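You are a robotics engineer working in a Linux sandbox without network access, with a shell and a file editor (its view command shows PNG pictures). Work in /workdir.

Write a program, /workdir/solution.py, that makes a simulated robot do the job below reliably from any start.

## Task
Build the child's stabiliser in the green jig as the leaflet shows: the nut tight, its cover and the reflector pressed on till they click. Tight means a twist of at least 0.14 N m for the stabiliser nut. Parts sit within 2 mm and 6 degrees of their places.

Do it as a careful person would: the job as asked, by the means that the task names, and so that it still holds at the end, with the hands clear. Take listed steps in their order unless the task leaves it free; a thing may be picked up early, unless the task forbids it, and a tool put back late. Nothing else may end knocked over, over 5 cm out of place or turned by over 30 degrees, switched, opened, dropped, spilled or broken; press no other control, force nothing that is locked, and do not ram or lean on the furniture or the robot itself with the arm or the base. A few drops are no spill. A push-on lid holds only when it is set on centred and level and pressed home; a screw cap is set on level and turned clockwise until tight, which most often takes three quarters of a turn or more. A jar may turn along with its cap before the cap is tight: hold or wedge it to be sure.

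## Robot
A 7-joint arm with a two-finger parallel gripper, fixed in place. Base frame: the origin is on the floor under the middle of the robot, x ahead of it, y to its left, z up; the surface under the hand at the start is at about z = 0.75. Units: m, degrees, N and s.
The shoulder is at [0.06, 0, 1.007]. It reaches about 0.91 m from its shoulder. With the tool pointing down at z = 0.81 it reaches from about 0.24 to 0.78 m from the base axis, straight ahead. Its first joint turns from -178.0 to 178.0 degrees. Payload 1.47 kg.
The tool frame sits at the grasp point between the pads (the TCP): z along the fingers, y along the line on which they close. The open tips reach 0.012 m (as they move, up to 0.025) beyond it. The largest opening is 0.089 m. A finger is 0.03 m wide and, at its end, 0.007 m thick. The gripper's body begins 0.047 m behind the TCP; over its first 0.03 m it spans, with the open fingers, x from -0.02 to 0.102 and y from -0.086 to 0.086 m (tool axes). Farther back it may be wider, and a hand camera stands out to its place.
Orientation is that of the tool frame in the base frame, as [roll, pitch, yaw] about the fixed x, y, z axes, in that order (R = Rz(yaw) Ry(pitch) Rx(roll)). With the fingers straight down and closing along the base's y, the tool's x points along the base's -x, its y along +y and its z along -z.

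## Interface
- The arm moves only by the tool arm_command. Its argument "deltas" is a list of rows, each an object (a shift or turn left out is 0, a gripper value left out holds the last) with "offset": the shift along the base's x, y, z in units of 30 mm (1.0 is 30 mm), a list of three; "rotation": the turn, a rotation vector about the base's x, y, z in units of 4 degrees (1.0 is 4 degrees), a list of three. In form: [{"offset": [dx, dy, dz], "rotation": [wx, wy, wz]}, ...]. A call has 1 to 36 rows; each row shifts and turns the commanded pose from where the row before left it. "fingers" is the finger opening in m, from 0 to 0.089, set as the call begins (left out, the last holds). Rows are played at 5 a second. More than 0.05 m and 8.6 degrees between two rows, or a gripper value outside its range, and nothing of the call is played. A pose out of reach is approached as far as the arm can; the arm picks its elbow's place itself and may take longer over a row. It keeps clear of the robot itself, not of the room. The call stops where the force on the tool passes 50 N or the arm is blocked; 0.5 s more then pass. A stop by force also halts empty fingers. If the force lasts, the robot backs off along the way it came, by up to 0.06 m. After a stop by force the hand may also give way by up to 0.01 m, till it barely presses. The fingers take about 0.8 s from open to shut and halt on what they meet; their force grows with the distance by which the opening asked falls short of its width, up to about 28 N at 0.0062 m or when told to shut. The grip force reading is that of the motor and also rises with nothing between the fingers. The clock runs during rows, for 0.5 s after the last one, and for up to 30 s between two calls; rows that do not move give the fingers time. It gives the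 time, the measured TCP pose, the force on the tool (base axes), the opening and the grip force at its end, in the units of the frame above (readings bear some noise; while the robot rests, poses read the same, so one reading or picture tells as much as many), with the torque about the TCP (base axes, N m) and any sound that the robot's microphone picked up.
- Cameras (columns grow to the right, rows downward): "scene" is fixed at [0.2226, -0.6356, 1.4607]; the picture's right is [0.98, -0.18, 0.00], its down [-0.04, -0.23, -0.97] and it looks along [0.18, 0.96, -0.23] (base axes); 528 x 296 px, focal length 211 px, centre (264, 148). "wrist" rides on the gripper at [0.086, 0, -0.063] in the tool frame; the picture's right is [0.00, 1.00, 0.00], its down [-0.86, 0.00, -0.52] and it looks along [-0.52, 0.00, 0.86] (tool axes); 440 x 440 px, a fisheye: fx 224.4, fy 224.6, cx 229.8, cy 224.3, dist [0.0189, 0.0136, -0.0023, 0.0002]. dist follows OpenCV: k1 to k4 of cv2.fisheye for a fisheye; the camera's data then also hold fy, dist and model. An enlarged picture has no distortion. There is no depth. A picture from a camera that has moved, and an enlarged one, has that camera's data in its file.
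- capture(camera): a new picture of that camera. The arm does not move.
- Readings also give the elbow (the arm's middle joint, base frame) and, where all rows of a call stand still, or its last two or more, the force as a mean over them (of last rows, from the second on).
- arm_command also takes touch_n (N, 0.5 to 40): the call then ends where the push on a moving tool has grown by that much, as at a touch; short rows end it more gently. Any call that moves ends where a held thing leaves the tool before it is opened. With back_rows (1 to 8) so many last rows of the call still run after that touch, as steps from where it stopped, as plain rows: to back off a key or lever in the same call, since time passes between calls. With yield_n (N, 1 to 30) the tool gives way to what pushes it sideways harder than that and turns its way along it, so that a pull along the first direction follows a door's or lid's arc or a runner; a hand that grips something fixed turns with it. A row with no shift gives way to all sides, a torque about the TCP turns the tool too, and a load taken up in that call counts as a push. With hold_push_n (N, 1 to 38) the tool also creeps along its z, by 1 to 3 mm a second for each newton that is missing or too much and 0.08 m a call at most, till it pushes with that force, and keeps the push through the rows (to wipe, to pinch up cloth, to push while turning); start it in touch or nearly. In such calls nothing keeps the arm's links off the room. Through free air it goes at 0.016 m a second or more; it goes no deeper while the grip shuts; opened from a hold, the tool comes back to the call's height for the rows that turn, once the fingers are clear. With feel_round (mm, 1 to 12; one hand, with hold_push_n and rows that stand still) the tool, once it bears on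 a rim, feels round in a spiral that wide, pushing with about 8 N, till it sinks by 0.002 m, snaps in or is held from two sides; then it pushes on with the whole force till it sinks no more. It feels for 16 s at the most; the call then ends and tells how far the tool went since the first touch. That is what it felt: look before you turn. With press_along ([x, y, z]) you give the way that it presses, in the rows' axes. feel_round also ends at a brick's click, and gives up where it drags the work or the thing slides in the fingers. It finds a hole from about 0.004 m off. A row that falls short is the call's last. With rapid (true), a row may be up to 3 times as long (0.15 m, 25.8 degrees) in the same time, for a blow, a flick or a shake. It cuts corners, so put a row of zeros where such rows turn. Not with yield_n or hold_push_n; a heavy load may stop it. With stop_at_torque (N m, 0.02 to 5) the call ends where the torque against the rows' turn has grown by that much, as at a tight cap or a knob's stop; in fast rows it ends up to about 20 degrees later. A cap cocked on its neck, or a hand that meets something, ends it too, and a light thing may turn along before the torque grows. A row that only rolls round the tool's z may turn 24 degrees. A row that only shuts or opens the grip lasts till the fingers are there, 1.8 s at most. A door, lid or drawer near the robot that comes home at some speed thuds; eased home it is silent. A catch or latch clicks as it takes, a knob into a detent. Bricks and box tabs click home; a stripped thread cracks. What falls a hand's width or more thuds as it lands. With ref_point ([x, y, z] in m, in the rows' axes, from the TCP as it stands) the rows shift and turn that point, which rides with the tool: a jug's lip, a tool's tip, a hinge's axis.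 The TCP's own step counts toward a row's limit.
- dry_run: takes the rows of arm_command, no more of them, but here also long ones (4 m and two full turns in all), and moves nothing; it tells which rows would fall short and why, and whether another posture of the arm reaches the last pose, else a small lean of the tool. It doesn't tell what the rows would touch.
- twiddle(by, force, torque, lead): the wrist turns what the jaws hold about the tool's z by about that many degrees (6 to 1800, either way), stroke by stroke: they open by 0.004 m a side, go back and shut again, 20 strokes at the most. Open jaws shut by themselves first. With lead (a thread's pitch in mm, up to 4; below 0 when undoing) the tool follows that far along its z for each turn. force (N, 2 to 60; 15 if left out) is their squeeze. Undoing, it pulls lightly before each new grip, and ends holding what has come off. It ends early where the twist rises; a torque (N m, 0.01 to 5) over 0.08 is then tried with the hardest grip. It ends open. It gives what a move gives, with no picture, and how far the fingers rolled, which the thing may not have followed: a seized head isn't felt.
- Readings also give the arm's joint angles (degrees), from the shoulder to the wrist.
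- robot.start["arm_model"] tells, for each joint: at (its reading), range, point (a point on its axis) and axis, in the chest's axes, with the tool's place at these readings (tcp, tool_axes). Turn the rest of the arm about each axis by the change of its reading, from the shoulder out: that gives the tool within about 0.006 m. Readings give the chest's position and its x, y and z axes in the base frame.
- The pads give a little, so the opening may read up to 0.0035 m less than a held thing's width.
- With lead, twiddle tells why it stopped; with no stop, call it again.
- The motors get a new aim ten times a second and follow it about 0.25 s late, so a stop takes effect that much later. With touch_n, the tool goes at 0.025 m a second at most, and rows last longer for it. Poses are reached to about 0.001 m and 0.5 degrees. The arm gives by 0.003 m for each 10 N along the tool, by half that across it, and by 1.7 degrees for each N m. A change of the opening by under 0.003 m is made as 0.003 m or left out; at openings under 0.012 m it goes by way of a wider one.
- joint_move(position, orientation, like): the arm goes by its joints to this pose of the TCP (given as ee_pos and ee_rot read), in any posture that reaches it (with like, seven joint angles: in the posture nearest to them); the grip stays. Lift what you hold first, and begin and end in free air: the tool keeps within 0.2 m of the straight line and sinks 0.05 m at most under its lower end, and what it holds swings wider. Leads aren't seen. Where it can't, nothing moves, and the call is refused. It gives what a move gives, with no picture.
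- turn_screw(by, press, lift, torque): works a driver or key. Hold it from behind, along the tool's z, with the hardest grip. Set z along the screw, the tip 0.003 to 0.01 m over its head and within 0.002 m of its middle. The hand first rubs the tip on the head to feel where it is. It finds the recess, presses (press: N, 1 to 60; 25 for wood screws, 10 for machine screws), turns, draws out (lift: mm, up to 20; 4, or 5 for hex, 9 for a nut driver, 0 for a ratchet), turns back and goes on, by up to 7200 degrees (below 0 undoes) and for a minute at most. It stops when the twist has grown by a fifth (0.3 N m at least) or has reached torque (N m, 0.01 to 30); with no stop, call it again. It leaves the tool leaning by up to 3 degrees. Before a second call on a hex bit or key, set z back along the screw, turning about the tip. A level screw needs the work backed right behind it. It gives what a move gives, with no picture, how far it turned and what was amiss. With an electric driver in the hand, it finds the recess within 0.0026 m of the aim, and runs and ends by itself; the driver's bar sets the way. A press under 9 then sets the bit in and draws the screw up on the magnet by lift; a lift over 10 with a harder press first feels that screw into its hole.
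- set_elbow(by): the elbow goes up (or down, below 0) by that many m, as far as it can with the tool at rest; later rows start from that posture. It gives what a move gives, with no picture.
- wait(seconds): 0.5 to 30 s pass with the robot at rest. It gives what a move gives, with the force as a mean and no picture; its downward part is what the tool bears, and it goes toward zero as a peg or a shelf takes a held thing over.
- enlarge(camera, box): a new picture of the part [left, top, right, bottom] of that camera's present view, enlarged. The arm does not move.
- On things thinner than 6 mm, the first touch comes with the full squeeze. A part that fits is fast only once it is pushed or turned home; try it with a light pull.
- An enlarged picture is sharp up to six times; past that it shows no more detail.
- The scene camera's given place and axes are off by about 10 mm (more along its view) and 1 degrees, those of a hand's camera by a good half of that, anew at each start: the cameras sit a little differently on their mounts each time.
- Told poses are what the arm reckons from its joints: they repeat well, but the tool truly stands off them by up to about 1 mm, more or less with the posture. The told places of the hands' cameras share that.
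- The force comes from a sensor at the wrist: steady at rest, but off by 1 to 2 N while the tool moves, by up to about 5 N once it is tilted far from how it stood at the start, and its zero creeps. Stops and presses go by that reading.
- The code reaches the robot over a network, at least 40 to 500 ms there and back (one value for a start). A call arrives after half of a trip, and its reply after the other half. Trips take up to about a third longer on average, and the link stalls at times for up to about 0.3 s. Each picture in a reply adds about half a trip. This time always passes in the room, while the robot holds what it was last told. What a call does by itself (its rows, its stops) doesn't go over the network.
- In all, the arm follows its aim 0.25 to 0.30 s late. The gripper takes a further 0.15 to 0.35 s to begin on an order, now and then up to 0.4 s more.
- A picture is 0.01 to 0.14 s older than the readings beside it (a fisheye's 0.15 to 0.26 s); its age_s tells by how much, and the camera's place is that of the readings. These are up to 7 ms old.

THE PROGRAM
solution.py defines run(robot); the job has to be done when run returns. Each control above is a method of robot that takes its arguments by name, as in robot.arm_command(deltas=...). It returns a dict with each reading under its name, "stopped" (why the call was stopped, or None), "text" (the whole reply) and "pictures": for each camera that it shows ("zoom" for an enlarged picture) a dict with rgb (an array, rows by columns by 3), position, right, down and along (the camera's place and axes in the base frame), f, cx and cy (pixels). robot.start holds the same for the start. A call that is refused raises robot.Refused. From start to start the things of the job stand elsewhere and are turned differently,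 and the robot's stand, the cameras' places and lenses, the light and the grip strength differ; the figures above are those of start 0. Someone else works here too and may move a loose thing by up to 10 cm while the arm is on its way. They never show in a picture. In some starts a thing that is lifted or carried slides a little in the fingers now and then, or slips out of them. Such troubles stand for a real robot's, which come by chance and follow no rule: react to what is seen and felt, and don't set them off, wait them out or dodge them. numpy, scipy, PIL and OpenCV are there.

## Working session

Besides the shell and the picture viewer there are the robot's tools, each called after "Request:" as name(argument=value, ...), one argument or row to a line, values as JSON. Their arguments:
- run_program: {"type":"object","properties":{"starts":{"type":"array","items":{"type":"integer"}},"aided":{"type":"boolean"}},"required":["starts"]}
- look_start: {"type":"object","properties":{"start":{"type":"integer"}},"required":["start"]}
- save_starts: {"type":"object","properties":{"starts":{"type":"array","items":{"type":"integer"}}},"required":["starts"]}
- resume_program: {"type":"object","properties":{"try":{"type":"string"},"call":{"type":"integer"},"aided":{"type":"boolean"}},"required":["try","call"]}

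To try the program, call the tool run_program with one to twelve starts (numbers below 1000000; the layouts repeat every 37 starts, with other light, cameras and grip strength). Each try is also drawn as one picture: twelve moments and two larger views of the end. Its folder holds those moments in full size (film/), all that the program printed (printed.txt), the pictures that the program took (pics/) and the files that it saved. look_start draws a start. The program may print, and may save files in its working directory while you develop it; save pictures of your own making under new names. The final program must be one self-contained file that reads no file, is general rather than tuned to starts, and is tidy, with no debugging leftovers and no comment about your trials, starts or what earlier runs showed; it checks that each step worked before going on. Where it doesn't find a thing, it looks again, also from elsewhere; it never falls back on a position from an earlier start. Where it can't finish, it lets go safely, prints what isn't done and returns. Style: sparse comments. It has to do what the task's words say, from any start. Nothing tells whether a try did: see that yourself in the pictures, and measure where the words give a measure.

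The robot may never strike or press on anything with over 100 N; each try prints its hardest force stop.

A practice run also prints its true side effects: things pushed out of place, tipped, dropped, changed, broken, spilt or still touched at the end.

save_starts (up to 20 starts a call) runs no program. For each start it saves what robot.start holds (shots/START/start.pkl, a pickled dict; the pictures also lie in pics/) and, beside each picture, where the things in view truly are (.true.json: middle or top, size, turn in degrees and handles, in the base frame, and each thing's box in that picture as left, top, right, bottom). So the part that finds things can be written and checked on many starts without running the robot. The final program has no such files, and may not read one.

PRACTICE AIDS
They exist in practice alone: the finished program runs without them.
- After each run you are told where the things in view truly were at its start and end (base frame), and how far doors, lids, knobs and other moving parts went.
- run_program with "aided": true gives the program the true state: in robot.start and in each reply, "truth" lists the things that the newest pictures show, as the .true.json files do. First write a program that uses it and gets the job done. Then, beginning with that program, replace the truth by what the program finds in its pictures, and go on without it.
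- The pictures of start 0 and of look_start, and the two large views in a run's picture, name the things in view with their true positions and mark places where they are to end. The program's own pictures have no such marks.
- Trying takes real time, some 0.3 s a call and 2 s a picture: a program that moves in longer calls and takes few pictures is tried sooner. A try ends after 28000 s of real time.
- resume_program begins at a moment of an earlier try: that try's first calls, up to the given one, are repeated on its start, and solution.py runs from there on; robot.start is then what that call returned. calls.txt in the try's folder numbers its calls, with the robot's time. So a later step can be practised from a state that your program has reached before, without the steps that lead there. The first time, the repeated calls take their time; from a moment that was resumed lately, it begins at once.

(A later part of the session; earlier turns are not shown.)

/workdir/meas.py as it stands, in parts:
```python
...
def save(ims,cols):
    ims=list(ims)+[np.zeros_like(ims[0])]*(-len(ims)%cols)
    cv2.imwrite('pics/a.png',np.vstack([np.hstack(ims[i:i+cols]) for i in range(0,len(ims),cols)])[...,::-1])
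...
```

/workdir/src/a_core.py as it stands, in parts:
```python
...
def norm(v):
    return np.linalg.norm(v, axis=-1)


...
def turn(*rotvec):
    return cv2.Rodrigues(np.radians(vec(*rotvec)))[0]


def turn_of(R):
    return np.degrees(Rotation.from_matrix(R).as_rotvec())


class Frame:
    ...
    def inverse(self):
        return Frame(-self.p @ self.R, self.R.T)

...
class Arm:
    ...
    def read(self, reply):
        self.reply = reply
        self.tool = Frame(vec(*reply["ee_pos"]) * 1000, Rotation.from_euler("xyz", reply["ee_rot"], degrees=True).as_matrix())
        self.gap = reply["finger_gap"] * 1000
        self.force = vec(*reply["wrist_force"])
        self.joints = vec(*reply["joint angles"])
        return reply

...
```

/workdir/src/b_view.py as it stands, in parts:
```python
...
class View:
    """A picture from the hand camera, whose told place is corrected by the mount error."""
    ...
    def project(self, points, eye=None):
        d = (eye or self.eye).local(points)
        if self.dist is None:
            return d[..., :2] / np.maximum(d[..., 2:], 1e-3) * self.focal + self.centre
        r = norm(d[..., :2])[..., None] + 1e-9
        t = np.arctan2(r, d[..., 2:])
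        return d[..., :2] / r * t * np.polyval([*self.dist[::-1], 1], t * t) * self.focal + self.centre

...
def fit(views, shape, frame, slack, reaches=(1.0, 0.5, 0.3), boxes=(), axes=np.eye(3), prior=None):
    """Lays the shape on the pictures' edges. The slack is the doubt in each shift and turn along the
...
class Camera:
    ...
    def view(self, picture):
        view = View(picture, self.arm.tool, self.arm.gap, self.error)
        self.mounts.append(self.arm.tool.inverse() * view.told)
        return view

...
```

```bash
cd /workdir && cat src/b_view.py src/c_things.py
```

```text
# ---------------------------------------------------------------- pictures

class View:
    """A picture from the hand camera, whose told place is corrected by the mount error."""

    def __init__(self, picture, tool, gap, error):
        self.rgb = picture["rgb"]
        self.smooth = cv2.GaussianBlur(self.rgb.astype(np.float32), (0, 0), 0.8)
        u, _, v = np.linalg.svd(np.c_[picture["right"], picture["down"], picture["along"]])
        self.told = Frame(vec(*picture["position"]) * 1000, u @ v)
        self.focal = vec(picture["f"], picture.get("fy", picture["f"]))
        self.centre = vec(picture["cx"], picture["cy"]) - 0.5
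        self.dist = picture.get("dist")
        self.tool, self.gap = tool, gap
        self.eye = self.told * error

    def project(self, points, eye=None):
        d = (eye or self.eye).local(points)
        if self.dist is None:
            return d[..., :2] / np.maximum(d[..., 2:], 1e-3) * self.focal + self.centre
        r = norm(d[..., :2])[..., None] + 1e-9
        t = np.arctan2(r, d[..., 2:])
        return d[..., :2] / r * t * np.polyval([*self.dist[::-1], 1], t * t) * self.focal + self.centre

    def sample(self, image, pixels):
        flat = pixels.reshape(-1, pixels.shape[-2], 2).astype(np.float32)
        values = cv2.remap(image, flat, None, cv2.INTER_LINEAR, borderMode=cv2.BORDER_REPLICATE)
        return values.reshape(pixels.shape[:-1] + image.shape[2:])

    def shows(self, points, boxes=(), margin=1.0):
        pixels = self.project(points)
        seen = ((pixels > 3) & (pixels < vec(*self.rgb.shape[1::-1]) - 4)).all(-1)
        if self.dist is not None:
            seen &= norm(pixels - self.centre) < 225
        for box in hand_boxes(self.gap)[4:] + hand_boxes(self.gap)[:1]:
            seen &= ~box.at(self.tool).hides(self.eye.p, points, margin)
        for box in boxes:
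            seen &= ~box.hides(self.eye.p, points)
        return seen

    def scale(self, point):
        """Pixels to the millimetre at this point."""
        return self.focal[0] / (norm(point - self.eye.p) if self.dist is not None else self.eye.local(point)[2])

    def steps_across(self, points, tangents, reach):
        """The picture's colour steps along the outline's normals, out to reach pixels."""
        pixels = self.project(points)
        along = self.project(points + 0.1 * tangents) - pixels
        along /= norm(along)[:, None] + 1e-9
        across = along[:, ::-1] * (1, -1)
        offsets = np.arange(-np.ceil(reach) - 1.5, np.ceil(reach) + 2, 0.5)
        lines = pixels[:, None] + offsets[:, None] * across[:, None]
        colour = sum(self.sample(self.smooth, lines + k * along[:, None]) for k in (-1.5, 0, 1.5)) / 3
        steps = norm(colour[:, 2:] - colour[:, :-2]) * 150 / (colour[:, 1:-1].mean(2) + 60)
        return pixels, across, offsets[1:-1], steps

    def edges(self, points, tangents, reach):
        """The nearest strong edge across each point: its pixel, normal and weight."""
        reach = max(2.0, reach * self.scale(points.mean(0)))
        pixels, across, offsets, steps = self.steps_across(points, tangents, reach)
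        mid = steps[:, 1:-1]
        peak = (mid >= steps[:, 2:]) & (mid >= steps[:, :-2])
        k = np.argmax(peak * np.sqrt(mid) * np.exp(-0.5 * (offsets[1:-1] / reach) ** 2), 1)
        row = np.arange(len(k))
        a, b, c = steps[row, k], steps[row, k + 1], steps[row, k + 2]
        offset = offsets[k + 1] + 0.25 * (a - c) / np.minimum(a - 2 * b + c, -1e-6)
        return pixels + offset[:, None] * across, across, peak[row, k] * np.clip((b - 2) / 6, 0, 1)

    def outline(self, shape, frame, boxes=()):
        edges = shape(frame.local(self.eye.p))
        return edges[self.shows(frame(edges[:, :3]), boxes)]


def search(view, shape, frame, shifts, turns=(0.0,), boxes=()):
    """The shift and turn of the frame, of those given, that lays the shape on the most edges."""
    brightness = view.smooth.mean(2, keepdims=True) + 60
    dx, dy = (cv2.Sobel(view.smooth, cv2.CV_32F, *order) / 8 * 150 / brightness for order in ((1, 0), (0, 1)))
    tensor = cv2.GaussianBlur(np.dstack([(dx * dx).sum(2), (dx * dy).sum(2), (dy * dy).sum(2)]), (0, 0), 1.0)
    best = (-np.inf, frame)
    for angle in turns:
        turned = frame * upright((0, 0, 0), angle)
        edges = view.outline(shape, turned, boxes)
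        if len(edges) < 12:
            continue
        points = turned(edges[:, :3])
        along = view.project(points + 0.1 * edges[:, 3:] @ turned.R.T) - view.project(points)
        u, v = (along / (norm(along)[:, None] + 1e-9)).T
        t = view.sample(tensor, view.project(points + shifts[:, None]))
        across = np.sqrt(np.maximum(t[..., 0] * v * v - 2 * t[..., 1] * u * v + t[..., 2] * u * u, 0))
        lengthwise = np.sqrt(np.maximum(t[..., 0] + t[..., 2] - across ** 2, 0))
        score = np.tanh(np.maximum(across - 1.5 * lengthwise, 0) / 6).mean(1)
        if score.max() > best[0]:
            best = (score.max(), turned.moved(shifts[score.argmax()]))
    return best[1]


def grid_of(reach, step, a=(1, 0, 0), b=(0, 1, 0)):
    line_ = np.arange(-int(reach / step), int(reach / step) + 1) * step
    return np.array([i * vec(*a) + j * vec(*b) for i in line_ for j in line_])


def softened(misses, width):
    return np.sign(misses) * width * np.sqrt(np.log1p((misses / width) ** 2))


def match(view, shape, frame, reach, boxes=()):
    """Pairs the outline with edges; gives a function for their distance in mm, and their weights."""
    edges = view.outline(shape, frame, boxes)
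    if len(edges) < 8:
        return (lambda frame, eye=None: np.zeros(0)), np.zeros(0)
    pixels, across, weight = view.edges(frame(edges[:, :3]), edges[:, 3:] @ frame.R.T, reach)
    scale = view.scale(frame(edges[:, :3].mean(0)))
    return (lambda frame, eye=None: ((view.project(frame(edges[:, :3]), eye) - pixels) * across).sum(1) / scale), weight


def fit(views, shape, frame, slack, reaches=(1.0, 0.5, 0.3), boxes=(), axes=np.eye(3), prior=None):
    """Lays the shape on the pictures' edges. The slack is the doubt in each shift and turn along the
    axes. Gives the frame and the share of the outline that was found."""
    slack, prior = vec(*slack), prior or frame

    def posed(x):
        return Frame(prior.p + axes @ (x[:3] * slack[:3]), turn(*axes @ (x[3:] * slack[3:])) @ prior.R)

    x = np.r_[(frame.p - prior.p) @ axes, turn_of(frame.R @ prior.R.T) @ axes] / np.maximum(slack, 1e-9) * (slack > 0)
    for reach in reaches:
        pairs = [match(view, shape, posed(x), reach, boxes) for view in views]
        x = least_squares(lambda x: np.concatenate(
            [softened(miss(posed(x)), reach / 2) * weight / 0.25 for miss, weight in pairs] + [x]), x, method="lm").x
    hits = np.concatenate([(np.abs(miss(posed(x))) < max(0.3, 0.8 / view.scale(frame.p))) * weight
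                           for view, (miss, weight) in zip(views, pairs)])
    return posed(x), hits.mean() if len(hits) else 0.0


def ramp(x, low, high):
    return np.clip((x - low) / (high - low), 0, 1)


def tints(rgb):
    """Redness, yellowness and brightness on a log scale."""
    r, g, b = np.moveaxis(np.log(rgb.astype(np.float32) + 10), -1, 0)
    return r - g, g - b, (r + g + b) / 3


def ground(centre, yaw, half_x, half_y, step):
    """A level grid of points."""
    x, y = np.meshgrid(np.arange(-half_x, half_x + step / 2, step), np.arange(-half_y, half_y + step / 2, step))
    return upright(centre, yaw)(np.dstack([x, y, 0 * x]))


class Camera:
    def __init__(self, arm):
        self.arm = arm
        self.error = Frame((0, 0, 0))
        self.mounts = []
        self.lens = self.view(arm.robot.start["pictures"]["wrist"])

    def view(self, picture):
        view = View(picture, self.arm.tool, self.arm.gap, self.error)
        self.mounts.append(self.arm.tool.inverse() * view.told)
        return view

    @property
    def mount(self):
        first = self.mounts[:40]
        R = Rotation.from_matrix([m.R for m in first]).mean().as_matrix()
        return Frame(np.mean([m.p for m in first], 0), R) * self.error

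    def wide(self):
        return self.view(self.arm.robot.capture(camera="wrist")["pictures"]["wrist"])

    def close(self, point, radius):
        """An enlarged picture of the ball of this radius round the point."""
        eye = self.arm.tool * self.mount
        half = np.clip(self.lens.focal[0] * np.arctan(radius / norm(point - eye.p)), 32, 130)
        x, y = np.clip(self.lens.project(point, eye), half, vec(*self.lens.rgb.shape[1::-1]) - half)
        box = [float(c) for c in (x - half, y - half, x + half, y + half)]
        return self.view(self.arm.robot.enlarge(camera="wrist", box=box)["pictures"]["zoom"])


# ---------------------------------------------------------------- the things

# The jig's frame lies on the bench under the socket, with x towards the post.
PLATE = Box((-38, 168), (-30, 30), (0, 8))
POST = Box((127, 143), (-19, 19), (8, 102))
BOSS_TOP = 18.0


def jig_shape(eye):
    corners = [(-38, -30, 7.8), (168, -30, 7.8), (168, 30, 7.8), (-38, 30, 7.8)]
    rim = np.vstack([line(corners[k - 1], corners[k], (14, 44)[k % 2]) for k in range(4)])
    foot = near_side(rim, eye) * (1, 1, 0, 1, 1, 1)
    edges = np.vstack([ring(16.9, BOSS_TOP), hexagon(17.7, BOSS_TOP), far_side(rim, eye), foot])
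    return edges[~POST.hides(eye, edges[:, :3], 1.0)]


# The leaflet's frame lies in its sheet, at the middle of the lower edge, with y up the page.
SHEET = Box((-210, 210), (0, 306), (-2, 0))
SHEET_SLOPE = Frame((0, 0, 0), turn(60, 0, 0))


def sheet_shape(eye):
    corners = [(-210, 306, 0), (-210, 0, 0), (210, 0, 0), (210, 306, 0)]
    edges = np.vstack([line(corners[k - 1], corners[k], 40) for k in range(4)])
    return np.c_[SHEET_SLOPE(edges[:, :3]), edges[:, 3:] @ SHEET_SLOPE.R.T]


def greenness(view):
    red, yellow, _ = tints(view.smooth)
    return ramp(-red, 0.08, 0.2) * ramp(yellow, 0.0, 0.1)


def spot_jig(view, level):
    """The place of a green plate of the jig's size in a wide picture, which way round unknown."""
    points = ground((*view.eye.p[:2], level + 6), 0, 520, 520, 4.0)
    seen = view.shows(points)
    green = view.sample(greenness(view), view.project(points)) * seen
    bare = view.sample(ramp(tints(view.smooth)[0], 0.03, 0.09), view.project(points)) * seen
    best = (0.0, None)
    for yaw in range(0, 180, 4):
        x, y = np.abs(np.moveaxis(ground((0, 0, 0), -yaw, 132, 132, 4.0)[..., :2], -1, 0))
        inside, around = (x < 100) & (y < 27), (x < 122) & (y < 49) & ((x > 108) | (y > 35))
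        score = cv2.filter2D(green, -1, inside / inside.sum()) * cv2.filter2D(bare, -1, around / around.sum())
        if score.max() > best[0]:
            middle = points.reshape(-1, 3)[score.argmax()]
            best = (score.max(), upright((*middle[:2], level), yaw))
    return best[1] if best[0] > 0.45 else None


def spot_leaflet(view, near, bench_tint, reach, swing):
    """The leaflet's place, searched for round the frame given, and how well it fits."""
    red, yellow, light = tints(view.smooth)
    paper = ramp(red + yellow - sum(bench_tint[:2]), -0.12, -0.24) * ramp(red, -0.15, -0.08) * ramp(light - bench_tint[2], -0.5, -0.2)
    edges = sheet_shape(None)
    outward = np.cross(edges[:, 3:], SHEET_SLOPE.R[:, 2])
    best = (0.0, near)
    for step, turn_step in ((10, 3.0), (3, 1.0)):
        centre, shifts = best[1], grid_of(reach, step)
        best = (0.0, centre)
        for angle in np.arange(-swing, swing + 0.1, turn_step):
            frame = centre * upright((0, 0, 0), angle)
            keep = view.shows(frame(edges[:, :3]), margin=4)
            if keep.sum() < 40:
                continue
            inner, outer = (view.sample(paper, view.project(frame(edges[keep, :3] + side * outward[keep])[::2] + shifts[:, None]))
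                            for side in (-step - 1, step + 1))
            score = (inner * (1 - outer)).mean(1)
            if score.max() > best[0]:
                best = (score.max(), frame.moved(shifts[score.argmax()]))
        reach, swing = 12, 3
    return fit([view], sheet_shape, best[1], (4, 4, 0, 0, 0, 1.5), (4, 2))[0], best[0]
```

```bash
cd /workdir && cat src/d_site.py t5.py mont.py; ls runs
```

```text
# ---------------------------------------------------------------- the workplace

class Site:
    """What stands where, and how the hand gets round it."""

    def __init__(self, robot):
        self.arm = Arm(robot)
        self.camera = Camera(self.arm)
        self.level = 750.0
        self.jig = self.leaflet = self.bench_tint = None
        self.loose = []
        self.built = []
        self.clutter = np.zeros((0, 3))

    # -- keeping clear

    def screens(self):
        return [SHEET.at(self.leaflet * SHEET_SLOPE), POST.at(self.jig)]

    def obstacles(self, without=None):
        points = [box.skin() for box in self.screens()]
        points += [self.jig(PLATE.skin(5)), self.jig(drum(20, 8, 13)), self.jig(drum(17, 13, BOSS_TOP)), self.clutter]
        points += [self.leaflet(Box((-210, 210), (160, 196), (0, 2)).skin(10))]
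        return np.vstack(points)

    def clearance(self, tool, gap, points, load=()):
        """The least distance from the hand, and what it holds, to the points."""
        points = points[norm(points - tool(0, 0, -120)) < 260]
        local = tool.local(points)
        least = norm(points - self.arm.wrist_point(tool)).min(initial=200) - 65
        for box in hand_boxes(gap) + CAMERA_BOXES + list(load):
            least = min(least, box.distance(local).min(initial=200))
        return least

    def pulled_in(self, tool):
        inward = (self.arm.shoulder - tool.p) * (1, 1, 0)
        for pull in range(0, 200, 10):
            pose = tool.moved(inward / norm(inward) * pull)
            if self.arm.reaches(pose):
                return pose
        return tool

    def route(self, goal, load=(), without=None):
        """The lowest way to the goal that keeps clear of everything."""
        arm, points = self.arm, self.obstacles(without)
        ends = [arm.tool, goal]
        room = [self.clearance(end, arm.gap, points, load) - 1.5 for end in ends]

        def free(pose):
            need = min([14.0] + [r + 0.2 * norm(pose.p - end.p) for r, end in zip(room, ends)])
            near_end = min(norm(pose.p - end.p) for end in ends) < 25
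            return (near_end or arm.reaches(pose)) and self.clearance(pose, arm.gap, points, load) > need

        lowest = min(end.p[2] for end in ends)
        for height, front in product(np.r_[lowest, np.arange(lowest + 15, self.level + 380, 20)], (None, 0, -50)):
            lifted = [self.pulled_in(end.moved(UP * max(0, height - end.p[2]))) for end in ends]
            stops = list(lifted)
            if front is not None:
                stops[1:1] = [pose.moved(self.jig.R[:, 1] * min(0, front - self.jig.local(pose.p)[1])) for pose in lifted]
            stops = [arm.tool] + stops + [goal]
            legs = [(a, b) for a, b in zip(stops, stops[1:]) if norm(a.p - b.p) + norm(turn_of(a.R @ b.R.T)) > 0.01]
            if all(free(pose) for a, b in legs for pose in arm.between(a, b, 15)):
                return [pose for a, b in legs for pose in arm.between(a, b, 35) + [b]]
        raise Trouble("no free way for the hand")

    def travel(self, goal, load=(), without=None):
        """Goes to the goal; tells whether nothing stopped the hand."""
        return self.arm.follow(self.route(goal, load, without))

    def go(self, goal):
        if not self.travel(goal) or norm(self.arm.tool.p - goal.p) > 8:
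            raise Trouble("the hand did not get through")

    def viewpoint(self, point, height, aside=(0, 0, 0)):
        """A pose from which the camera looks down on the point."""
        arm, mount, points = self.arm, self.camera.mount, self.obstacles()
        inward = (arm.shoulder - point) * (1, 1, 0)
        options = []
        for pull, roll, tilt in product(range(0, 281, 35), range(-150, 151, 30), (0, 15, 30)):
            eye = point + UP * height + aside + inward / norm(inward) * pull
            R = tool_frame(eye, bearing(-inward) - roll, tilt).R
            tool = Frame(eye - R @ mount.p, R)
            sight = tool.R.T @ (point - eye)
            off_best = np.degrees(np.arccos(sight @ turn(0, -16, 0)[:, 2] / norm(sight)))
            if off_best < 32 and arm.reaches(tool):
                options.append((pull + 3 * off_best + 0.3 * abs(arm.wrist_roll(tool) - arm.wrist_roll(arm.tool)), len(options), eye, tool))
        for _, _, eye, tool in sorted(options):
            if not self.screens()[0].hides(eye, point) and self.clearance(tool, arm.gap, points) > 20:
                return tool
        return None

    # -- finding the jig

    def find_jig(self):
        arm, camera = self.arm, self.camera
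        arm.shift(UP * max(5, self.level + 370 - arm.tool.p[2]), fingers=OPEN / 1000)
        first = np.clip(bearing(arm.tool.p - arm.shoulder), -60, 60)
        headings = sorted(np.arange(-100, 101, 40), key=lambda h: abs(h - first))
        for heading in [first] + headings:
            self.swing_over(upright(arm.shoulder, heading)(420, 0, 0))
            plate = spot_jig(camera.wide(), self.level)
            if plate is None:
                continue
            self.swing_over(plate.p)
            wide = camera.wide()
            plate = spot_jig(wide, self.level)
            if plate is None:
                continue
            view = camera.close(plate.p, 125)
            ways = [search(view, jig_shape, plate * upright((-65 * side, 0, 0), 90 - 90 * side), grid_of(12, 1), range(-4, 5))
                    for side in (1, -1)]
            post = POST.skin()
            green = [wide.sample(greenness(wide), wide.project(way(post))).mean() for way in ways]
            self.jig = fit([view], jig_shape, ways[int(np.argmax(green))], (3, 3, 5, 0, 0, 2), (2, 1))[0]
            if max(green) > 0.7:
                self.read_bench(wide)
                self.find_leaflet(wide)
                return
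        raise Trouble("the jig was not found")

    def swing_over(self, point):
        out = point - self.arm.shoulder
        spot = upright((*self.arm.shoulder[:2], self.level + 360), bearing(out))(np.clip(np.hypot(*out[:2]) - 60, 340, 520), 0, 0)
        self.arm.swing_to(tool_frame(spot, bearing(out), 20))
        self.arm.rest()

    def read_bench(self, view):
        strip = ground(self.jig(0, -60, 0), self.jig.yaw, 180, 25, 5)
        self.bench_tint = np.median(np.array(tints(view.sample(view.smooth, view.project(strip))))[:, view.shows(strip)], axis=1)

    def find_leaflet(self, view):
        self.leaflet, score = spot_leaflet(view, self.leaflet or self.jig * upright((60, 120, 0)), self.bench_tint, 130, 27)
        if score < 0.3:
            raise Trouble("the leaflet was not found")

    def calibrate(self):
        """Finds the jig's place and the camera's mount error together, from views all round."""
        views, points = [], self.obstacles()
        stations = [(60, 10, (30, -50, 210), 125), (120, 0, (0, -30, 160), 70), (180, 28, (10, 0, 170), 70),
                    (180, 0, (0, 0, 135), 60), (180, -18, (20, -10, 200), 125), (235, 0, (0, -10, 140), 60),
                    (-50, 0, (-20, -30, 170), 70), (0, 20, (-40, -30, 170), 70)]
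        poses = [(tool_frame(self.jig(place), self.jig.yaw + yaw, tilt), radius) for yaw, tilt, place, radius in stations]
        for tool, radius in sorted(poses, key=lambda pose: self.arm.wrist_roll(pose[0])):
            if self.arm.reaches(tool) and self.clearance(tool, OPEN, points) > 25:
                self.go(tool)
                views.append(self.camera.close(self.jig(radius - 55, 0, 12), radius))
        if len(views) < 4:
            raise Trouble("too few views of the jig")
        seen = []
        for view in views:
            way = search(view, jig_shape, self.jig, grid_of(20, 0.8), (-2, -1, 0, 1, 2))
            seen.append(fit([view], jig_shape, way, (3, 3, 6, 1, 1, 2), (2.5, 1.2, 0.6))[0])

        def unpack(x):
            return (self.jig.moved(x[:3]) * upright((0, 0, 0), x[3]), Frame(x[4:7], turn(*x[7:])))

        x = np.zeros(10)
        for reach in (1.0, 0.6, 0.4, 0.3):
            pairs = [match(view, jig_shape, way, reach) for view, way in zip(views, seen)]

            def misses(x):
                jig, error = unpack(x)
                return np.concatenate([softened(miss(jig, view.told * error), reach) * weight
                                       for view, (miss, weight) in zip(views, pairs)] + [x[4:7] / 20, x[7:] / 3])

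            x = least_squares(misses, x, method="lm").x
            jig, error = unpack(x)
            for view in views:
                view.eye = view.told * error
            seen = [fit([view], jig_shape, jig, (0.4, 0.4, 0.4, 0, 0, 0), (0.6,))[0] for view in views]
        self.jig, self.camera.error, self.level = jig, error, jig.p[2]
        self.leaflet = self.leaflet.moved(UP * (self.level - self.leaflet.p[2]))
        if np.median([norm(way.p - jig.p) for way in seen]) > 0.8:
            raise Trouble("the views of the jig do not agree")
        return views, seen


import pickle,time
def run(robot):
    np.set_printoptions(precision=2,suppress=True,linewidth=170)
    s=Site(robot); t=time.process_time()
    s.find_jig(); j0=s.jig
    views,seen=s.calibrate()
    print('jig',s.jig.p,round(s.jig.yaw,2),'was',j0.p-s.jig.p,'err',s.camera.error.p,turn_of(s.camera.error.R),'agree',np.array([norm(w.p-s.jig.p) for w in seen]))
    V=[];truth={}
    old=robot.capture
    for u,v in ((-380,60),(-250,20),(-110,-10),(30,-30),(170,-30),(300,-10),(380,130)):
        P=s.jig(u,v,0); tool=s.viewpoint(P,330)
        s.go(tool)
        w=s.camera.wide()
        if u==30: s.find_leaflet(w)
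        V.append((w,s.camera.close(P,175)))
        for x in robot.capture(camera='wrist').get('truth',[]): truth[(x['name'],round(x['centre'][0],2),round(x['centre'][1],2))]=x
    lf=[x for x in truth.values() if 'leaflet' in x['name']]
    print('leaf',s.jig.local(s.leaflet.p),round(wrap(s.leaflet.yaw-s.jig.yaw),1),[(s.leaflet.local(vec(*x['centre'])*1e3),x['yaw']) for x in lf],'cpu',round(time.process_time()-t,1),'t',s.arm.reply['time'])
    d=lambda v:dict(rgb=v.rgb,told=(v.told.p,v.told.R),eye=(v.eye.p,v.eye.R),tool=(v.tool.p,v.tool.R),gap=v.gap,focal=v.focal,centre=v.centre,dist=v.dist)
    pickle.dump(dict(views=[(d(a),d(b)) for a,b in V],cal=[d(v) for v in views],jig=(s.jig.p,s.jig.R),leaflet=(s.leaflet.p,s.leaflet.R),tint=s.bench_tint,truth=list(truth.values())),open('log.pkl','wb'))
import sys
from PIL import Image, ImageDraw
import os
def mont(files,cols,size,out='pics/a.png'):
    rows=(len(files)+cols-1)//cols
    ims=[Image.open(f).convert('RGB') for f in files]
    h=max(int(i.height*size/max(i.size)) for i in ims)
    o=Image.new('RGB',(size*cols,h*rows))
    for k,(f,i) in enumerate(zip(files,ims)):
        s=size/max(i.size)
        i=i.resize((int(i.width*s),int(i.height*s)),Image.LANCZOS)
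        ImageDraw.Draw(i).text((2,2),os.path.basename(f)[:-4],fill=(255,255,0))
        o.paste(i,((k%cols)*size,(k//cols)*h))
    o.save(out)
if __name__=='__main__':
    mont(sys.argv[3:],int(sys.argv[1]),int(sys.argv[2]))
002_start0
003_start0
004_start3
005_start1
005_start13
005_start15
005_start16
005_start18
005_start19
005_start2
005_start3
005_start4
005_start6
006_start0
007_start0
008_start0
009_start0
010_start1
010_start12
010_start13
010_start16
010_start18
010_start2
010_start3
010_start4
010_start6
010_start7
010_start8
010_start9
```

View /workdir/start0/pics/000_scene.png

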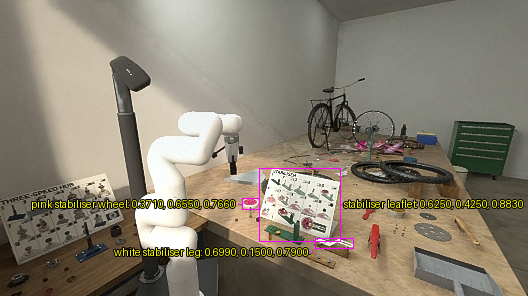

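```bash
cd /workdir && ls runs/010_start3/pics runs/010_start6/pics runs/010_start1/pics; cat runs/010_start3/calls.txt; cat ba.py; python3 -c "
import pickle
L=pickle.load(open('runs/010_start1/log.pkl','rb'))
for t in L['truth']: print(t)
"
```

```text
runs/010_start1/pics:
000_scene.json
000_scene.png
000_wrist.json
000_wrist.png
005_wrist.json
005_wrist.png
008_wrist.json
008_wrist.png
009_zoom.json
009_zoom.png
013_zoom.json
013_zoom.png
015_zoom.json
015_zoom.png
018_zoom.json
018_zoom.png
020_zoom.json
020_zoom.png
023_zoom.json
023_zoom.png
025_zoom.json
025_zoom.png
028_zoom.json
028_zoom.png
030_zoom.json
030_zoom.png
033_wrist.json
033_wrist.png
034_zoom.json
034_zoom.png
035_wrist.json
035_wrist.png
037_wrist.json
037_wrist.png
038_zoom.json
038_zoom.png
039_wrist.json
039_wrist.png
042_wrist.json
042_wrist.png
043_zoom.json
043_zoom.png
044_wrist.json
044_wrist.png
046_wrist.json
046_wrist.png
047_zoom.json
047_zoom.png
048_wrist.json
048_wrist.png
051_wrist.json
051_wrist.png
052_zoom.json
052_zoom.png
053_wrist.json
053_wrist.png
055_wrist.json
055_wrist.png
056_zoom.json
056_zoom.png
057_wrist.json
057_wrist.png
060_wrist.json
060_wrist.png
061_zoom.json
061_zoom.png
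062_wrist.json
062_wrist.png

runs/010_start3/pics:
000_scene.json
000_scene.png
000_wrist.json
000_wrist.png
004_wrist.json
004_wrist.png
008_wrist.json
008_wrist.png
009_zoom.json
009_zoom.png

runs/010_start6/pics:
000_scene.json
000_scene.png
000_wrist.json
000_wrist.png
005_wrist.json
005_wrist.png
008_wrist.json
008_wrist.png
009_zoom.json
009_zoom.png
1 1.2 s arm_command
2 3.7 s joint_move
3 4.7 s wait
4 4.8 s capture
5 6.6 s joint_move
6 7.7 s wait
7 7.7 s capture
8 8.5 s enlarge
import sys
from base import *
from scipy.optimize import least_squares
np.set_printoptions(precision=2,suppress=True,linewidth=150)
L=pickle.load(open(sys.argv[1]+'/log.pkl','rb'))
for t,l,p in L[:36:4]:
    R=Rot.from_euler('xyz',l['ee_rot'],degrees=True).as_matrix()
    print(t,R.T@(p['position']-l['ee_pos'])*1e3,R.T@p['along']*1e3,p['f'])
V=[View(p) for t,l,p in L if t in('jig','sock','post')]
sift=cv2.SIFT_create(contrastThreshold=0.015)
F=[]
for v in V:
    k,d=sift.detectAndCompute(cv2.cvtColor(v.rgb,cv2.COLOR_RGB2GRAY),None); F.append((np.array([x.pt for x in k]),d))
bf=cv2.BFMatcher()
M=[]
def tri(a,b,pa,pb):
    da,db=a.ray(pa),b.ray(pb); n=np.cross(da,db); nn=np.linalg.norm(n,axis=1); w=b.p-a.p
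    s=np.einsum('ij,ij->i',np.cross(w,db),n)/nn**2; t=np.einsum('ij,ij->i',np.cross(w,da),n)/nn**2
    return (n@w)/nn,(a.p+da*s[:,None]+b.p+db*t[:,None])/2,s,t
for i in range(len(V)):
    for j in range(i):
        if np.linalg.norm(V[i].p-V[j].p)<0.03: continue
        m=[x for x,y in bf.knnMatch(F[i][1],F[j][1],k=2) if x.distance<0.7*y.distance]
        if len(m)<8: continue
        pa=F[i][0][[x.queryIdx for x in m]]; pb=F[j][0][[x.trainIdx for x in m]]
        e,P,s,t=tri(V[i],V[j],pa,pb); ok=(abs(e)<0.015)&(P[:,2]>0.72)&(P[:,2]<0.95)&(s>0.1)&(t>0.1)
        if ok.sum()>5: M.append((i,j,pa[ok],pb[ok]))
print(len(M),sum(len(m[2]) for m in M))
def res(x):
    for v in V: v.mount(x)
    o=[]
    for i,j,pa,pb in M:
        e,P,s,t=tri(V[i],V[j],pa+x[6:8],pb+x[6:8]); o.append(e/np.hypot(s/V[i].f[0],t/V[j].f[0]))
    return np.concatenate(o)
x=np.zeros(8)
for sc in (5,1,0.4): x=least_squares(res,x,loss='cauchy',f_scale=sc,x_scale=[1e-3]*6+[1,1]).x; print(x[:3]*1e3,np.degrees(x[3:6]),x[6:],np.median(abs(res(x))))
z=np.concatenate([tri(V[i],V[j],pa+x[6:8],pb+x[6:8])[1][:,2] for i,j,pa,pb in M])
h,e=np.histogram(z,np.arange(0.745,0.762,0.0005)); print(list(zip(np.round(e,4).tolist(),h.tolist())))
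np.save(sys.argv[1]+'/mount.npy',x)
def report(name):
    global x
    for sc in (1,0.4): x=least_squares(res,x,loss='cauchy',f_scale=sc,x_scale=[1e-3]*6+[1,1]).x
    r=res(x); zz=np.concatenate([np.full(len(m[2]),V[m[0]].dist is None and V[m[1]].dist is None) for m in M])
    print(name,x[:3]*1e3,np.degrees(x[3:6]),x[6:],np.median(abs(r)),np.median(abs(r[zz])))
report('cam')
LL=[(l,p) for t,l,p in L if t in('jig','sock','post')]
Rs=[Rot.from_euler('xyz',l['ee_rot'],degrees=True).as_matrix() for l,p in LL]
Cp=np.mean([R.T@(v.p0-l['ee_pos']) for R,v,(l,p) in zip(Rs,V,LL)],0); Cr=Rot.from_matrix([R.T@v.R0 for R,v in zip(Rs,V)]).mean().as_matrix()
print(Cp*1e3,np.std([R.T@(v.p0-l['ee_pos']) for R,v,(l,p) in zip(Rs,V,LL)],0)*1e3,Cr)
for i in range(6): print(V[i].p0*1e3, np.array(LL[i][0]['ee_pos'])*1e3, V[i].R0[:,2]*1e3)
for R,v,(l,p) in zip(Rs,V,LL): v.p0=l['ee_pos']+R@Cp; v.R0=R@Cr
report('ee')
{'name': 'stabiliser axle bolt', 'centre': [0.245, 0.682, 0.782], 'size': [0.017, 0.02, 0.065], 'yaw': -150.0, 'tilt': 0, 'foot_top_z': [0.75, 0.815]}
{'name': 'stabiliser washer', 'centre': [0.619, 0.255, 0.771], 'size': [0.025, 0.024, 0.002], 'yaw': -37.0, 'tilt': 0, 'foot_top_z': [0.77, 0.772]}
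{'name': 'brass wheel bush', 'centre': [0.49, 0.337, 0.767], 'size': [0.015, 0.014, 0.034], 'yaw': -85.0, 'tilt': 0, 'foot_top_z': [0.75, 0.784]}
{'name': 'pink stabiliser wheel', 'centre': [0.338, 0.782, 0.766], 'size': [0.116, 0.116, 0.033], 'yaw': -37.0, 'tilt': 0, 'foot_top_z': [0.75, 0.783]}
{'name': 'white stabiliser leg', 'centre': [0.701, 0.295, 0.79], 'size': [0.178, 0.026, 0.04], 'yaw': -50.0, 'tilt': 0, 'foot_top_z': [0.77, 0.81]}
{'name': 'stabiliser nut', 'centre': [0.55, 0.457, 0.754], 'size': [0.017, 0.02, 0.008], 'yaw': 81.0, 'tilt': 0, 'foot_top_z': [0.75, 0.758]}
{'name': 'black nut cover', 'centre': [0.249, 0.602, 0.759], 'size': [0.026, 0.026, 0.018], 'yaw': 150.0, 'tilt': 0, 'foot_top_z': [0.75, 0.768]}
{'name': 'round orange reflector', 'centre': [0.624, 0.386, 0.757], 'size': [0.023, 0.023, 0.015], 'yaw': -45.0, 'tilt': 0, 'foot_top_z': [0.75, 0.765]}
{'name': 'stabiliser washer', 'centre': [0.655, 0.228, 0.771], 'size': [0.025, 0.024, 0.002], 'yaw': -37.0, 'tilt': 0, 'foot_top_z': [0.77, 0.772]}
{'name': 'stabiliser washer', 'centre': [0.691, 0.201, 0.771], 'size': [0.025, 0.024, 0.002], 'yaw': -37.0, 'tilt': 0, 'foot_top_z': [0.77, 0.772]}
{'name': 'stabiliser leaflet', 'centre': [0.627, 0.57, 0.883], 'size': [0.42, 0.193, 0.265], 'yaw': -45.0, 'tilt': 0, 'foot_top_z': [0.75, 1.015]}
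{'name': 'washer peg board', 'centre': [0.655, 0.228, 0.762], 'size': [0.14, 0.044, 0.025], 'yaw': -37.0, 'tilt': 0, 'foot_top_z': [0.75, 0.775]}
{'name': 'leg rest', 'centre': [0.697, 0.299, 0.778], 'size': [0.16, 0.044, 0.056], 'yaw': -50.0, 'tilt': 0, 'foot_top_z': [0.75, 0.806]}
{'name': 'reflector rest', 'centre': [0.778, 0.325, 0.756], 'size': [0.038, 0.038, 0.012], 'yaw': -45.0, 'tilt': 0, 'foot_top_z': [0.75, 0.762]}
{'name': 'hand brush', 'centre': [0.884, 0.248, 0.789], 'size': [0.284, 0.036, 0.078], 'yaw': 50.0, 'tilt': 0, 'foot_top_z': [0.75, 0.828], 'handles': [[0.83, 0.183, 0.813]]}
{'name': 'dried mud crumb', 'centre': [1.097, 0.357, 0.753], 'size': [0.013, 0.012, 0.006], 'yaw': 113.0, 'tilt': 0, 'foot_top_z': [0.75, 0.756]}
{'name': 'dried mud crumb', 'centre': [1.108, 0.316, 0.753], 'size': [0.013, 0.011, 0.006], 'yaw': -11.0, 'tilt': 0, 'foot_top_z': [0.75, 0.756]}
{'name': 'dried mud crumb', 'centre': [1.123, 0.371, 0.753], 'size': [0.013, 0.012, 0.006], 'yaw': 66.0, 'tilt': 0, 'foot_top_z': [0.75, 0.756]}
{'name': 'dried mud crumb', 'centre': [1.149, 0.35, 0.753], 'size': [0.012, 0.009, 0.006], 'yaw': 130.0, 'tilt': 0, 'foot_top_z': [0.75, 0.756]}
```

```bash
cd /workdir && python3 mont.py 2 600 runs/010_start3/pics/008_wrist.png runs/010_start6/pics/008_wrist.png runs/010_start3/pics/009_zoom.png runs/010_start6/pics/009_zoom.png; cp pics/a.png pics/b.png; python3 mont.py 4 400 runs/010_start1/pics/0{34,38,43,47,52,56,61,20}_zoom.png
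```

```text
(no output)
```

View /workdir/pics/b.png

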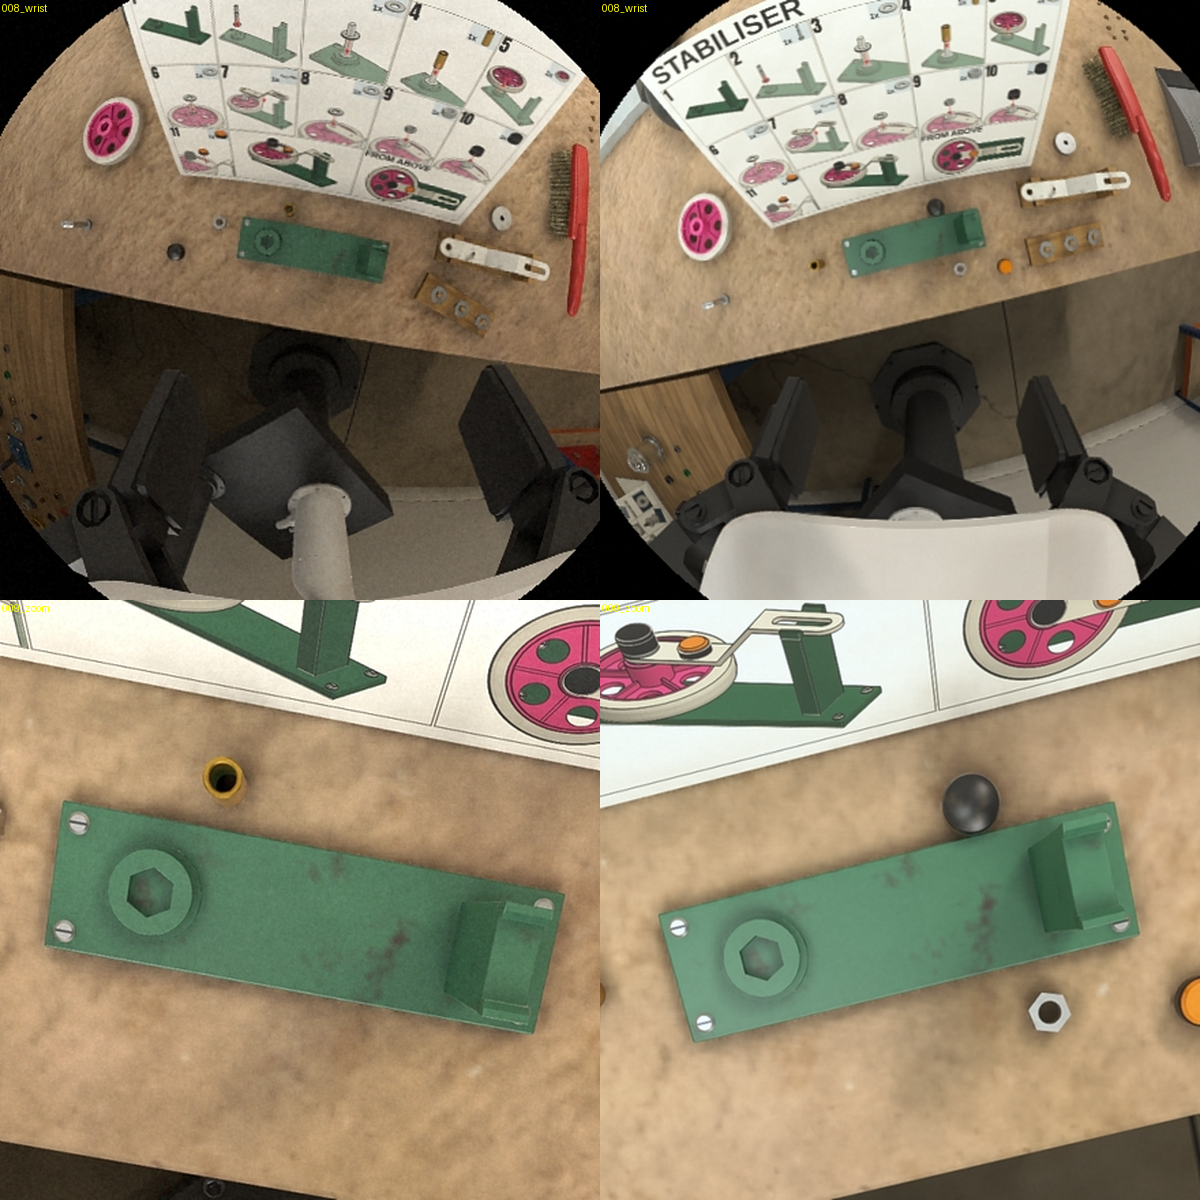

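View /workdir/pics/a.png

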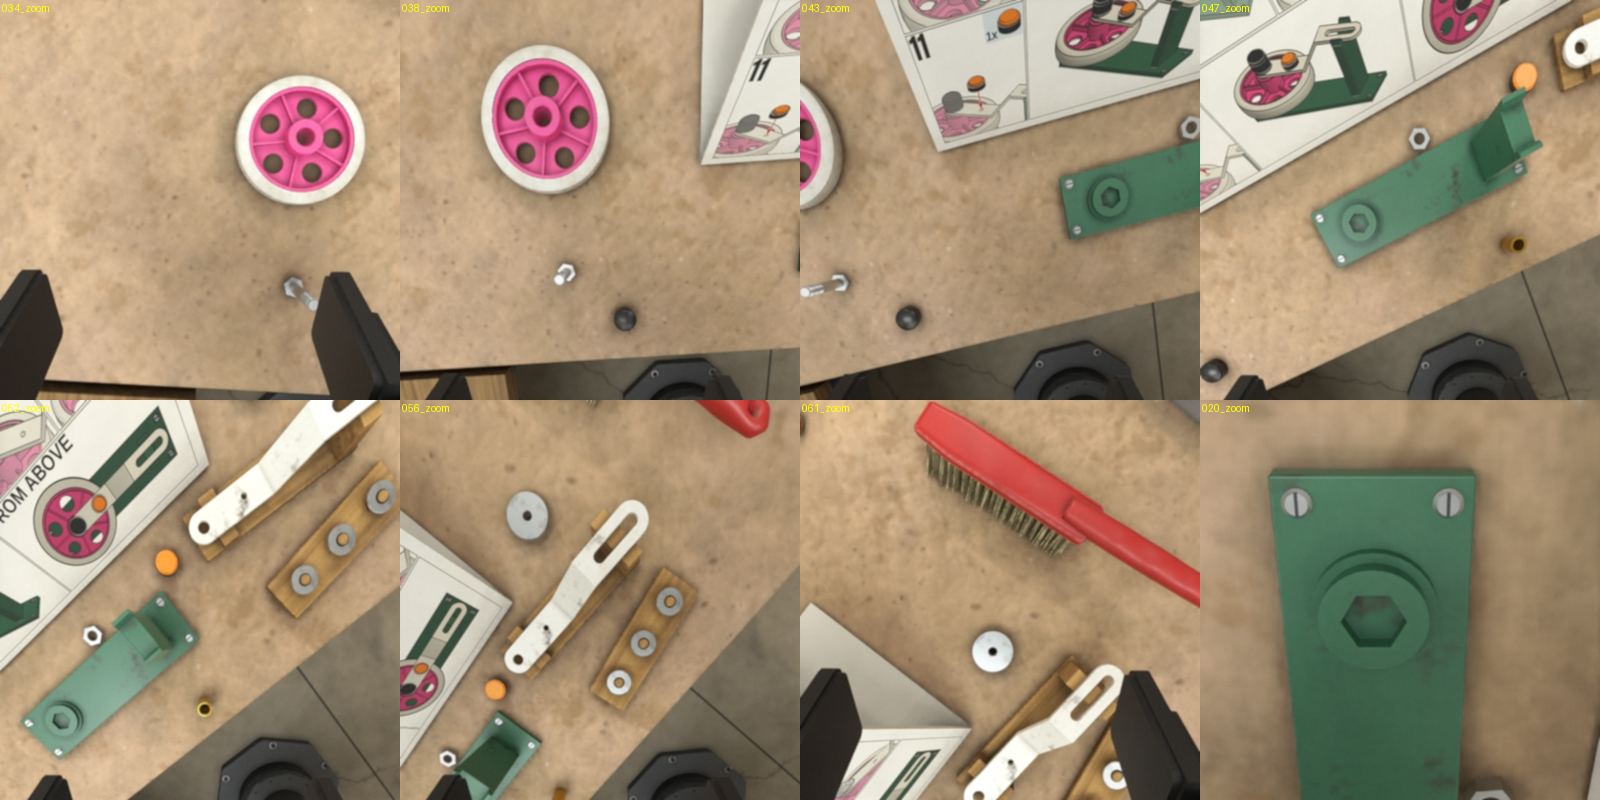

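```bash
cd /workdir && cat > off.py <<'EOF'
import pickle,glob,sys,time
for f in sorted(glob.glob('/workdir/src/*.py')): exec(compile(open(f).read(),f,'exec'))
np.set_printoptions(precision=2,suppress=True,linewidth=170)
from PIL import Image
def mk(d):
    v=View.__new__(View)
    v.rgb=d['rgb']; v.smooth=cv2.GaussianBlur(v.rgb.astype(np.float32),(0,0),0.8)
    v.told=Frame(*d['told']); v.eye=Frame(*d['eye']); v.tool=Frame(*d['tool']); v.gap=d['gap']; v.focal=d['focal']; v.centre=d['centre']; v.dist=d['dist']
    return v
def load(run):
    L=pickle.load(open(f'/workdir/runs/{run}/log.pkl','rb'))
    L['cal']=[mk(d) for d in L['cal']]
    L['views']=[(mk(a),mk(b)) for a,b in L['views']]
    L['jig']=Frame(*L['jig']); L['leaflet']=Frame(*L['leaflet'])
    return L
RUNS=['009_start0']+[f'010_start{k}' for k in (1,2,4,7,8,9,12,13,16,18)]
def draw(view,pts,img=None,k=2,col=(255,0,0),r=1):
    if img is None: img=cv2.resize(view.rgb,None,fx=k,fy=k,interpolation=cv2.INTER_CUBIC)
    for p in (view.project(pts)+0.5)*k-0.5:
        if np.isfinite(p).all() and abs(p).max()<5000: cv2.circle(img,(int(round(p[0]*8)),int(round(p[1]*8))),r*6,col,-1,cv2.LINE_AA,3)
    return img
def sheet(ims,cols,size=None,out='/workdir/pics/a.png'):
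    if size: ims=[cv2.resize(i,(size,int(size*i.shape[0]/i.shape[1])),interpolation=cv2.INTER_AREA if size<i.shape[1] else cv2.INTER_CUBIC) for i in ims]
    h=max(i.shape[0] for i in ims); w=max(i.shape[1] for i in ims)
    o=np.zeros((h*((len(ims)+cols-1)//cols),w*cols,3),np.uint8)
    for k,i in enumerate(ims): o[k//cols*h:k//cols*h+i.shape[0],k%cols*w:k%cols*w+i.shape[1]]=i
    Image.fromarray(o).save(out)
EOF
cat > c1.py <<'EOF'
from off import *
def rays(view,px):
    d=np.c_[(px-view.centre)/view.focal,np.ones(len(px))]
    return d/norm(d)[:,None]
def ba(views,verbose=False):
    sift=cv2.SIFT_create(900,contrastThreshold=0.01)
    F=[]
    for v in views:
        k,d=sift.detectAndCompute(cv2.cvtColor(v.rgb,cv2.COLOR_RGB2GRAY),None); F.append((rays(v,np.array([x.pt for x in k])-0.25),d))
    M=[]
    def tri(i,j,a,b,E):
        A,B=views[i].told*E,views[j].told*E
        da,db=a@A.R.T,b@B.R.T; n=np.cross(da,db); nn=norm(n); w=B.p-A.p
        s=(np.cross(w,db)*n).sum(1)/nn**2
        return n@w/nn,A.p+da*s[:,None]
    for i in range(len(views)):
        for j in range(i):
            m=[x for x,y in cv2.BFMatcher().knnMatch(F[i][1],F[j][1],k=2) if x.distance<0.75*y.distance]
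            a=F[i][0][[x.queryIdx for x in m]]; b=F[j][0][[x.trainIdx for x in m]]
            if len(m)<5: continue
            e,P=tri(i,j,a,b,Frame((0,0,0))); ok=(abs(e)<35)&(P[:,2]>700)&(P[:,2]<1000)
            if ok.sum()>4: M.append((i,j,a[ok],b[ok]))
    res=lambda x:np.concatenate([tri(*m,Frame(x[:3],turn(*x[3:])))[0] for m in M])
    x=np.zeros(6)
    for sc in (5,1,0.25): x=least_squares(res,x,loss='cauchy',f_scale=sc).x
    E=Frame(x[:3],turn(*x[3:]))
    r=res(x); P=np.vstack([tri(*m,E)[1] for m in M]); z=P[(abs(r)<0.4)&(abs(P[:,2]-750)<3),2]
    print(len(M),len(r),x,'med',np.median(abs(r)).round(3),'z',len(z),np.percentile(z,[25,50,75]))
    return E
if __name__=='__main__':
  out={}
  for run in RUNS:
    L=load(run); v=L['cal'][0]; E0=v.told.inverse()*v.eye
    print(run,E0.p,turn_of(E0.R),L['jig'].p)
    t=time.time(); E=ba(L['cal']); 
    for v in L['cal']: v.eye=v.told*E
    j,s=fit(L['cal'],jig_shape,L['jig'],(3,3,3,0,0,1),(1,.6,.3))
    print('   ',j.p,round(j.yaw,2),round(s,2),np.array([norm(fit([v],jig_shape,j,(.4,.4,.4,0,0,0),(.6,))[0].p-j.p) for v in L['cal']]),round(time.time()-t,1))
    out[run]=(E.p,E.R,j.p,j.R)
  pickle.dump(out,open('ba.pkl','wb'))
EOF
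python3 c1.py
```

```text
009_start0 [3.36 3.09 3.97] [ 0.18 -0.65  0.38] [459.98 346.66 749.48]
28 1089 [ 3.24  3.7   4.57  0.29 -0.66  0.42] med 0.301 z 488 [749.85 750.42 751.08]
    [459.94 346.58 750.02] -45.01 0.8 [0.82 0.39 0.61 0.58 0.69 0.36 0.36 0.98] 1.1
010_start1 [ 4.67  3.64 -9.89] [-0.08  0.21 -0.51] [459.71 488.21 749.87]
28 733 [ 4.61  4.43 -9.14  0.04  0.18 -0.46] med 0.419 z 184 [751.01 751.46 751.86]
    [459.58 488.13 750.79] -44.9 0.74 [0.88 1.51 0.91 1.1  1.12 1.67 1.36 1.12] 0.8
010_start2 [-6.02  2.5   7.29] [-0.51 -0.5  -0.07] [423.85 381.79 749.42]
28 565 [-6.3   3.41  7.68 -0.33 -0.44 -0.02] med 0.748 z 90 [749.78 750.35 751.06]
    [423.9  381.69 749.84] -45.08 0.81 [0.29 0.27 0.27 0.35 0.74 1.21 1.07 0.63] 1.0
010_start4 [ 1.74 -2.83  3.17] [-0.16  0.37  0.05] [424.71 452.93 749.39]
28 1402 [ 1.23 -1.    4.7   0.2   0.43  0.06] med 0.404 z 448 [750.68 751.56 752.14]
    [424.51 452.8  750.55] -45.09 0.53 [1.5  2.12 1.75 1.64 1.84 2.12 1.84 1.08] 1.2
010_start7 [-4.7   2.8  15.44] [0.59 0.11 0.27] [460.13 416.32 748.95]
28 756 [-4.6   3.73 15.83  0.77  0.07  0.21] med 0.445 z 226 [749.45 749.88 750.5 ]
    [460.07 416.25 749.68] -44.94 0.76 [0.97 0.49 0.45 0.66 0.71 0.87 0.54 1.16] 1.0
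010_start8 [-0.18  6.06 -6.53] [0.1  0.27 0.28] [424.42 452.94 749.52]
28 858 [-0.34  6.78 -6.44  0.23  0.28  0.27] med 0.287 z 401 [749.79 750.27 750.78]
    [424.33 452.91 750.16] -44.83 0.8 [0.69 0.39 0.69 0.28 0.4  0.48 0.93 0.95] 0.9
010_start9 [-7.12 -0.15 -0.92] [-0.01 -0.09  0.49] [281.66 452.61 748.96]
21 485 [-7.08  0.93 -0.57  0.17 -0.13  0.52] med 0.45 z 142 [749.77 750.56 751.27]
    [281.69 452.39 749.76] -44.82 0.8 [1.15 0.07 0.36 0.65 0.31 0.78 1.04] 0.8
010_start12 [ 0.91  5.36 -1.7 ] [-0.29  0.07  0.33] [424.28 381.5  749.28]
28 715 [ 0.86  5.99 -1.08 -0.17  0.06  0.29] med 0.583 z 125 [750.1  750.45 751.06]
    [424.22 381.43 749.84] -45.09 0.79 [0.51 0.81 0.53 0.56 0.65 0.97 1.15 0.89] 0.9
010_start13 [ 0.94 -4.07 -4.76] [-0.15 -0.15  0.04] [425.2  523.34 748.95]
28 964 [ 0.82 -3.79 -4.92 -0.11 -0.13  0.04] med 0.343 z 329 [748.8  749.18 749.62]
    [425.16 523.33 749.27] -44.85 0.78 [0.5  0.39 0.13 0.38 0.39 0.74 0.56 0.42] 0.8
010_start16 [-1.58  2.25  3.51] [ 0.02 -0.35 -0.39] [460.36 487.7  749.78]
28 636 [-1.78  3.02  3.68  0.15 -0.31 -0.37] med 0.511 z 131 [749.87 750.48 751.15]
    [460.35 487.63 750.38] -45.04 0.84 [0.45 0.24 0.27 0.34 0.22 0.66 0.32 0.79] 0.9
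010_start18 [13.1   0.27  0.7 ] [-0.57 -0.08  0.09] [424.18 311.   749.13]
28 772 [12.55  0.34  1.44 -0.6   0.01  0.09] med 0.492 z 226 [750.15 750.63 751.08]
    [424.03 310.99 750.01] -45.01 0.66 [0.26 1.47 1.31 0.36 1.46 1.45 1.08 1.21] 1.1
```

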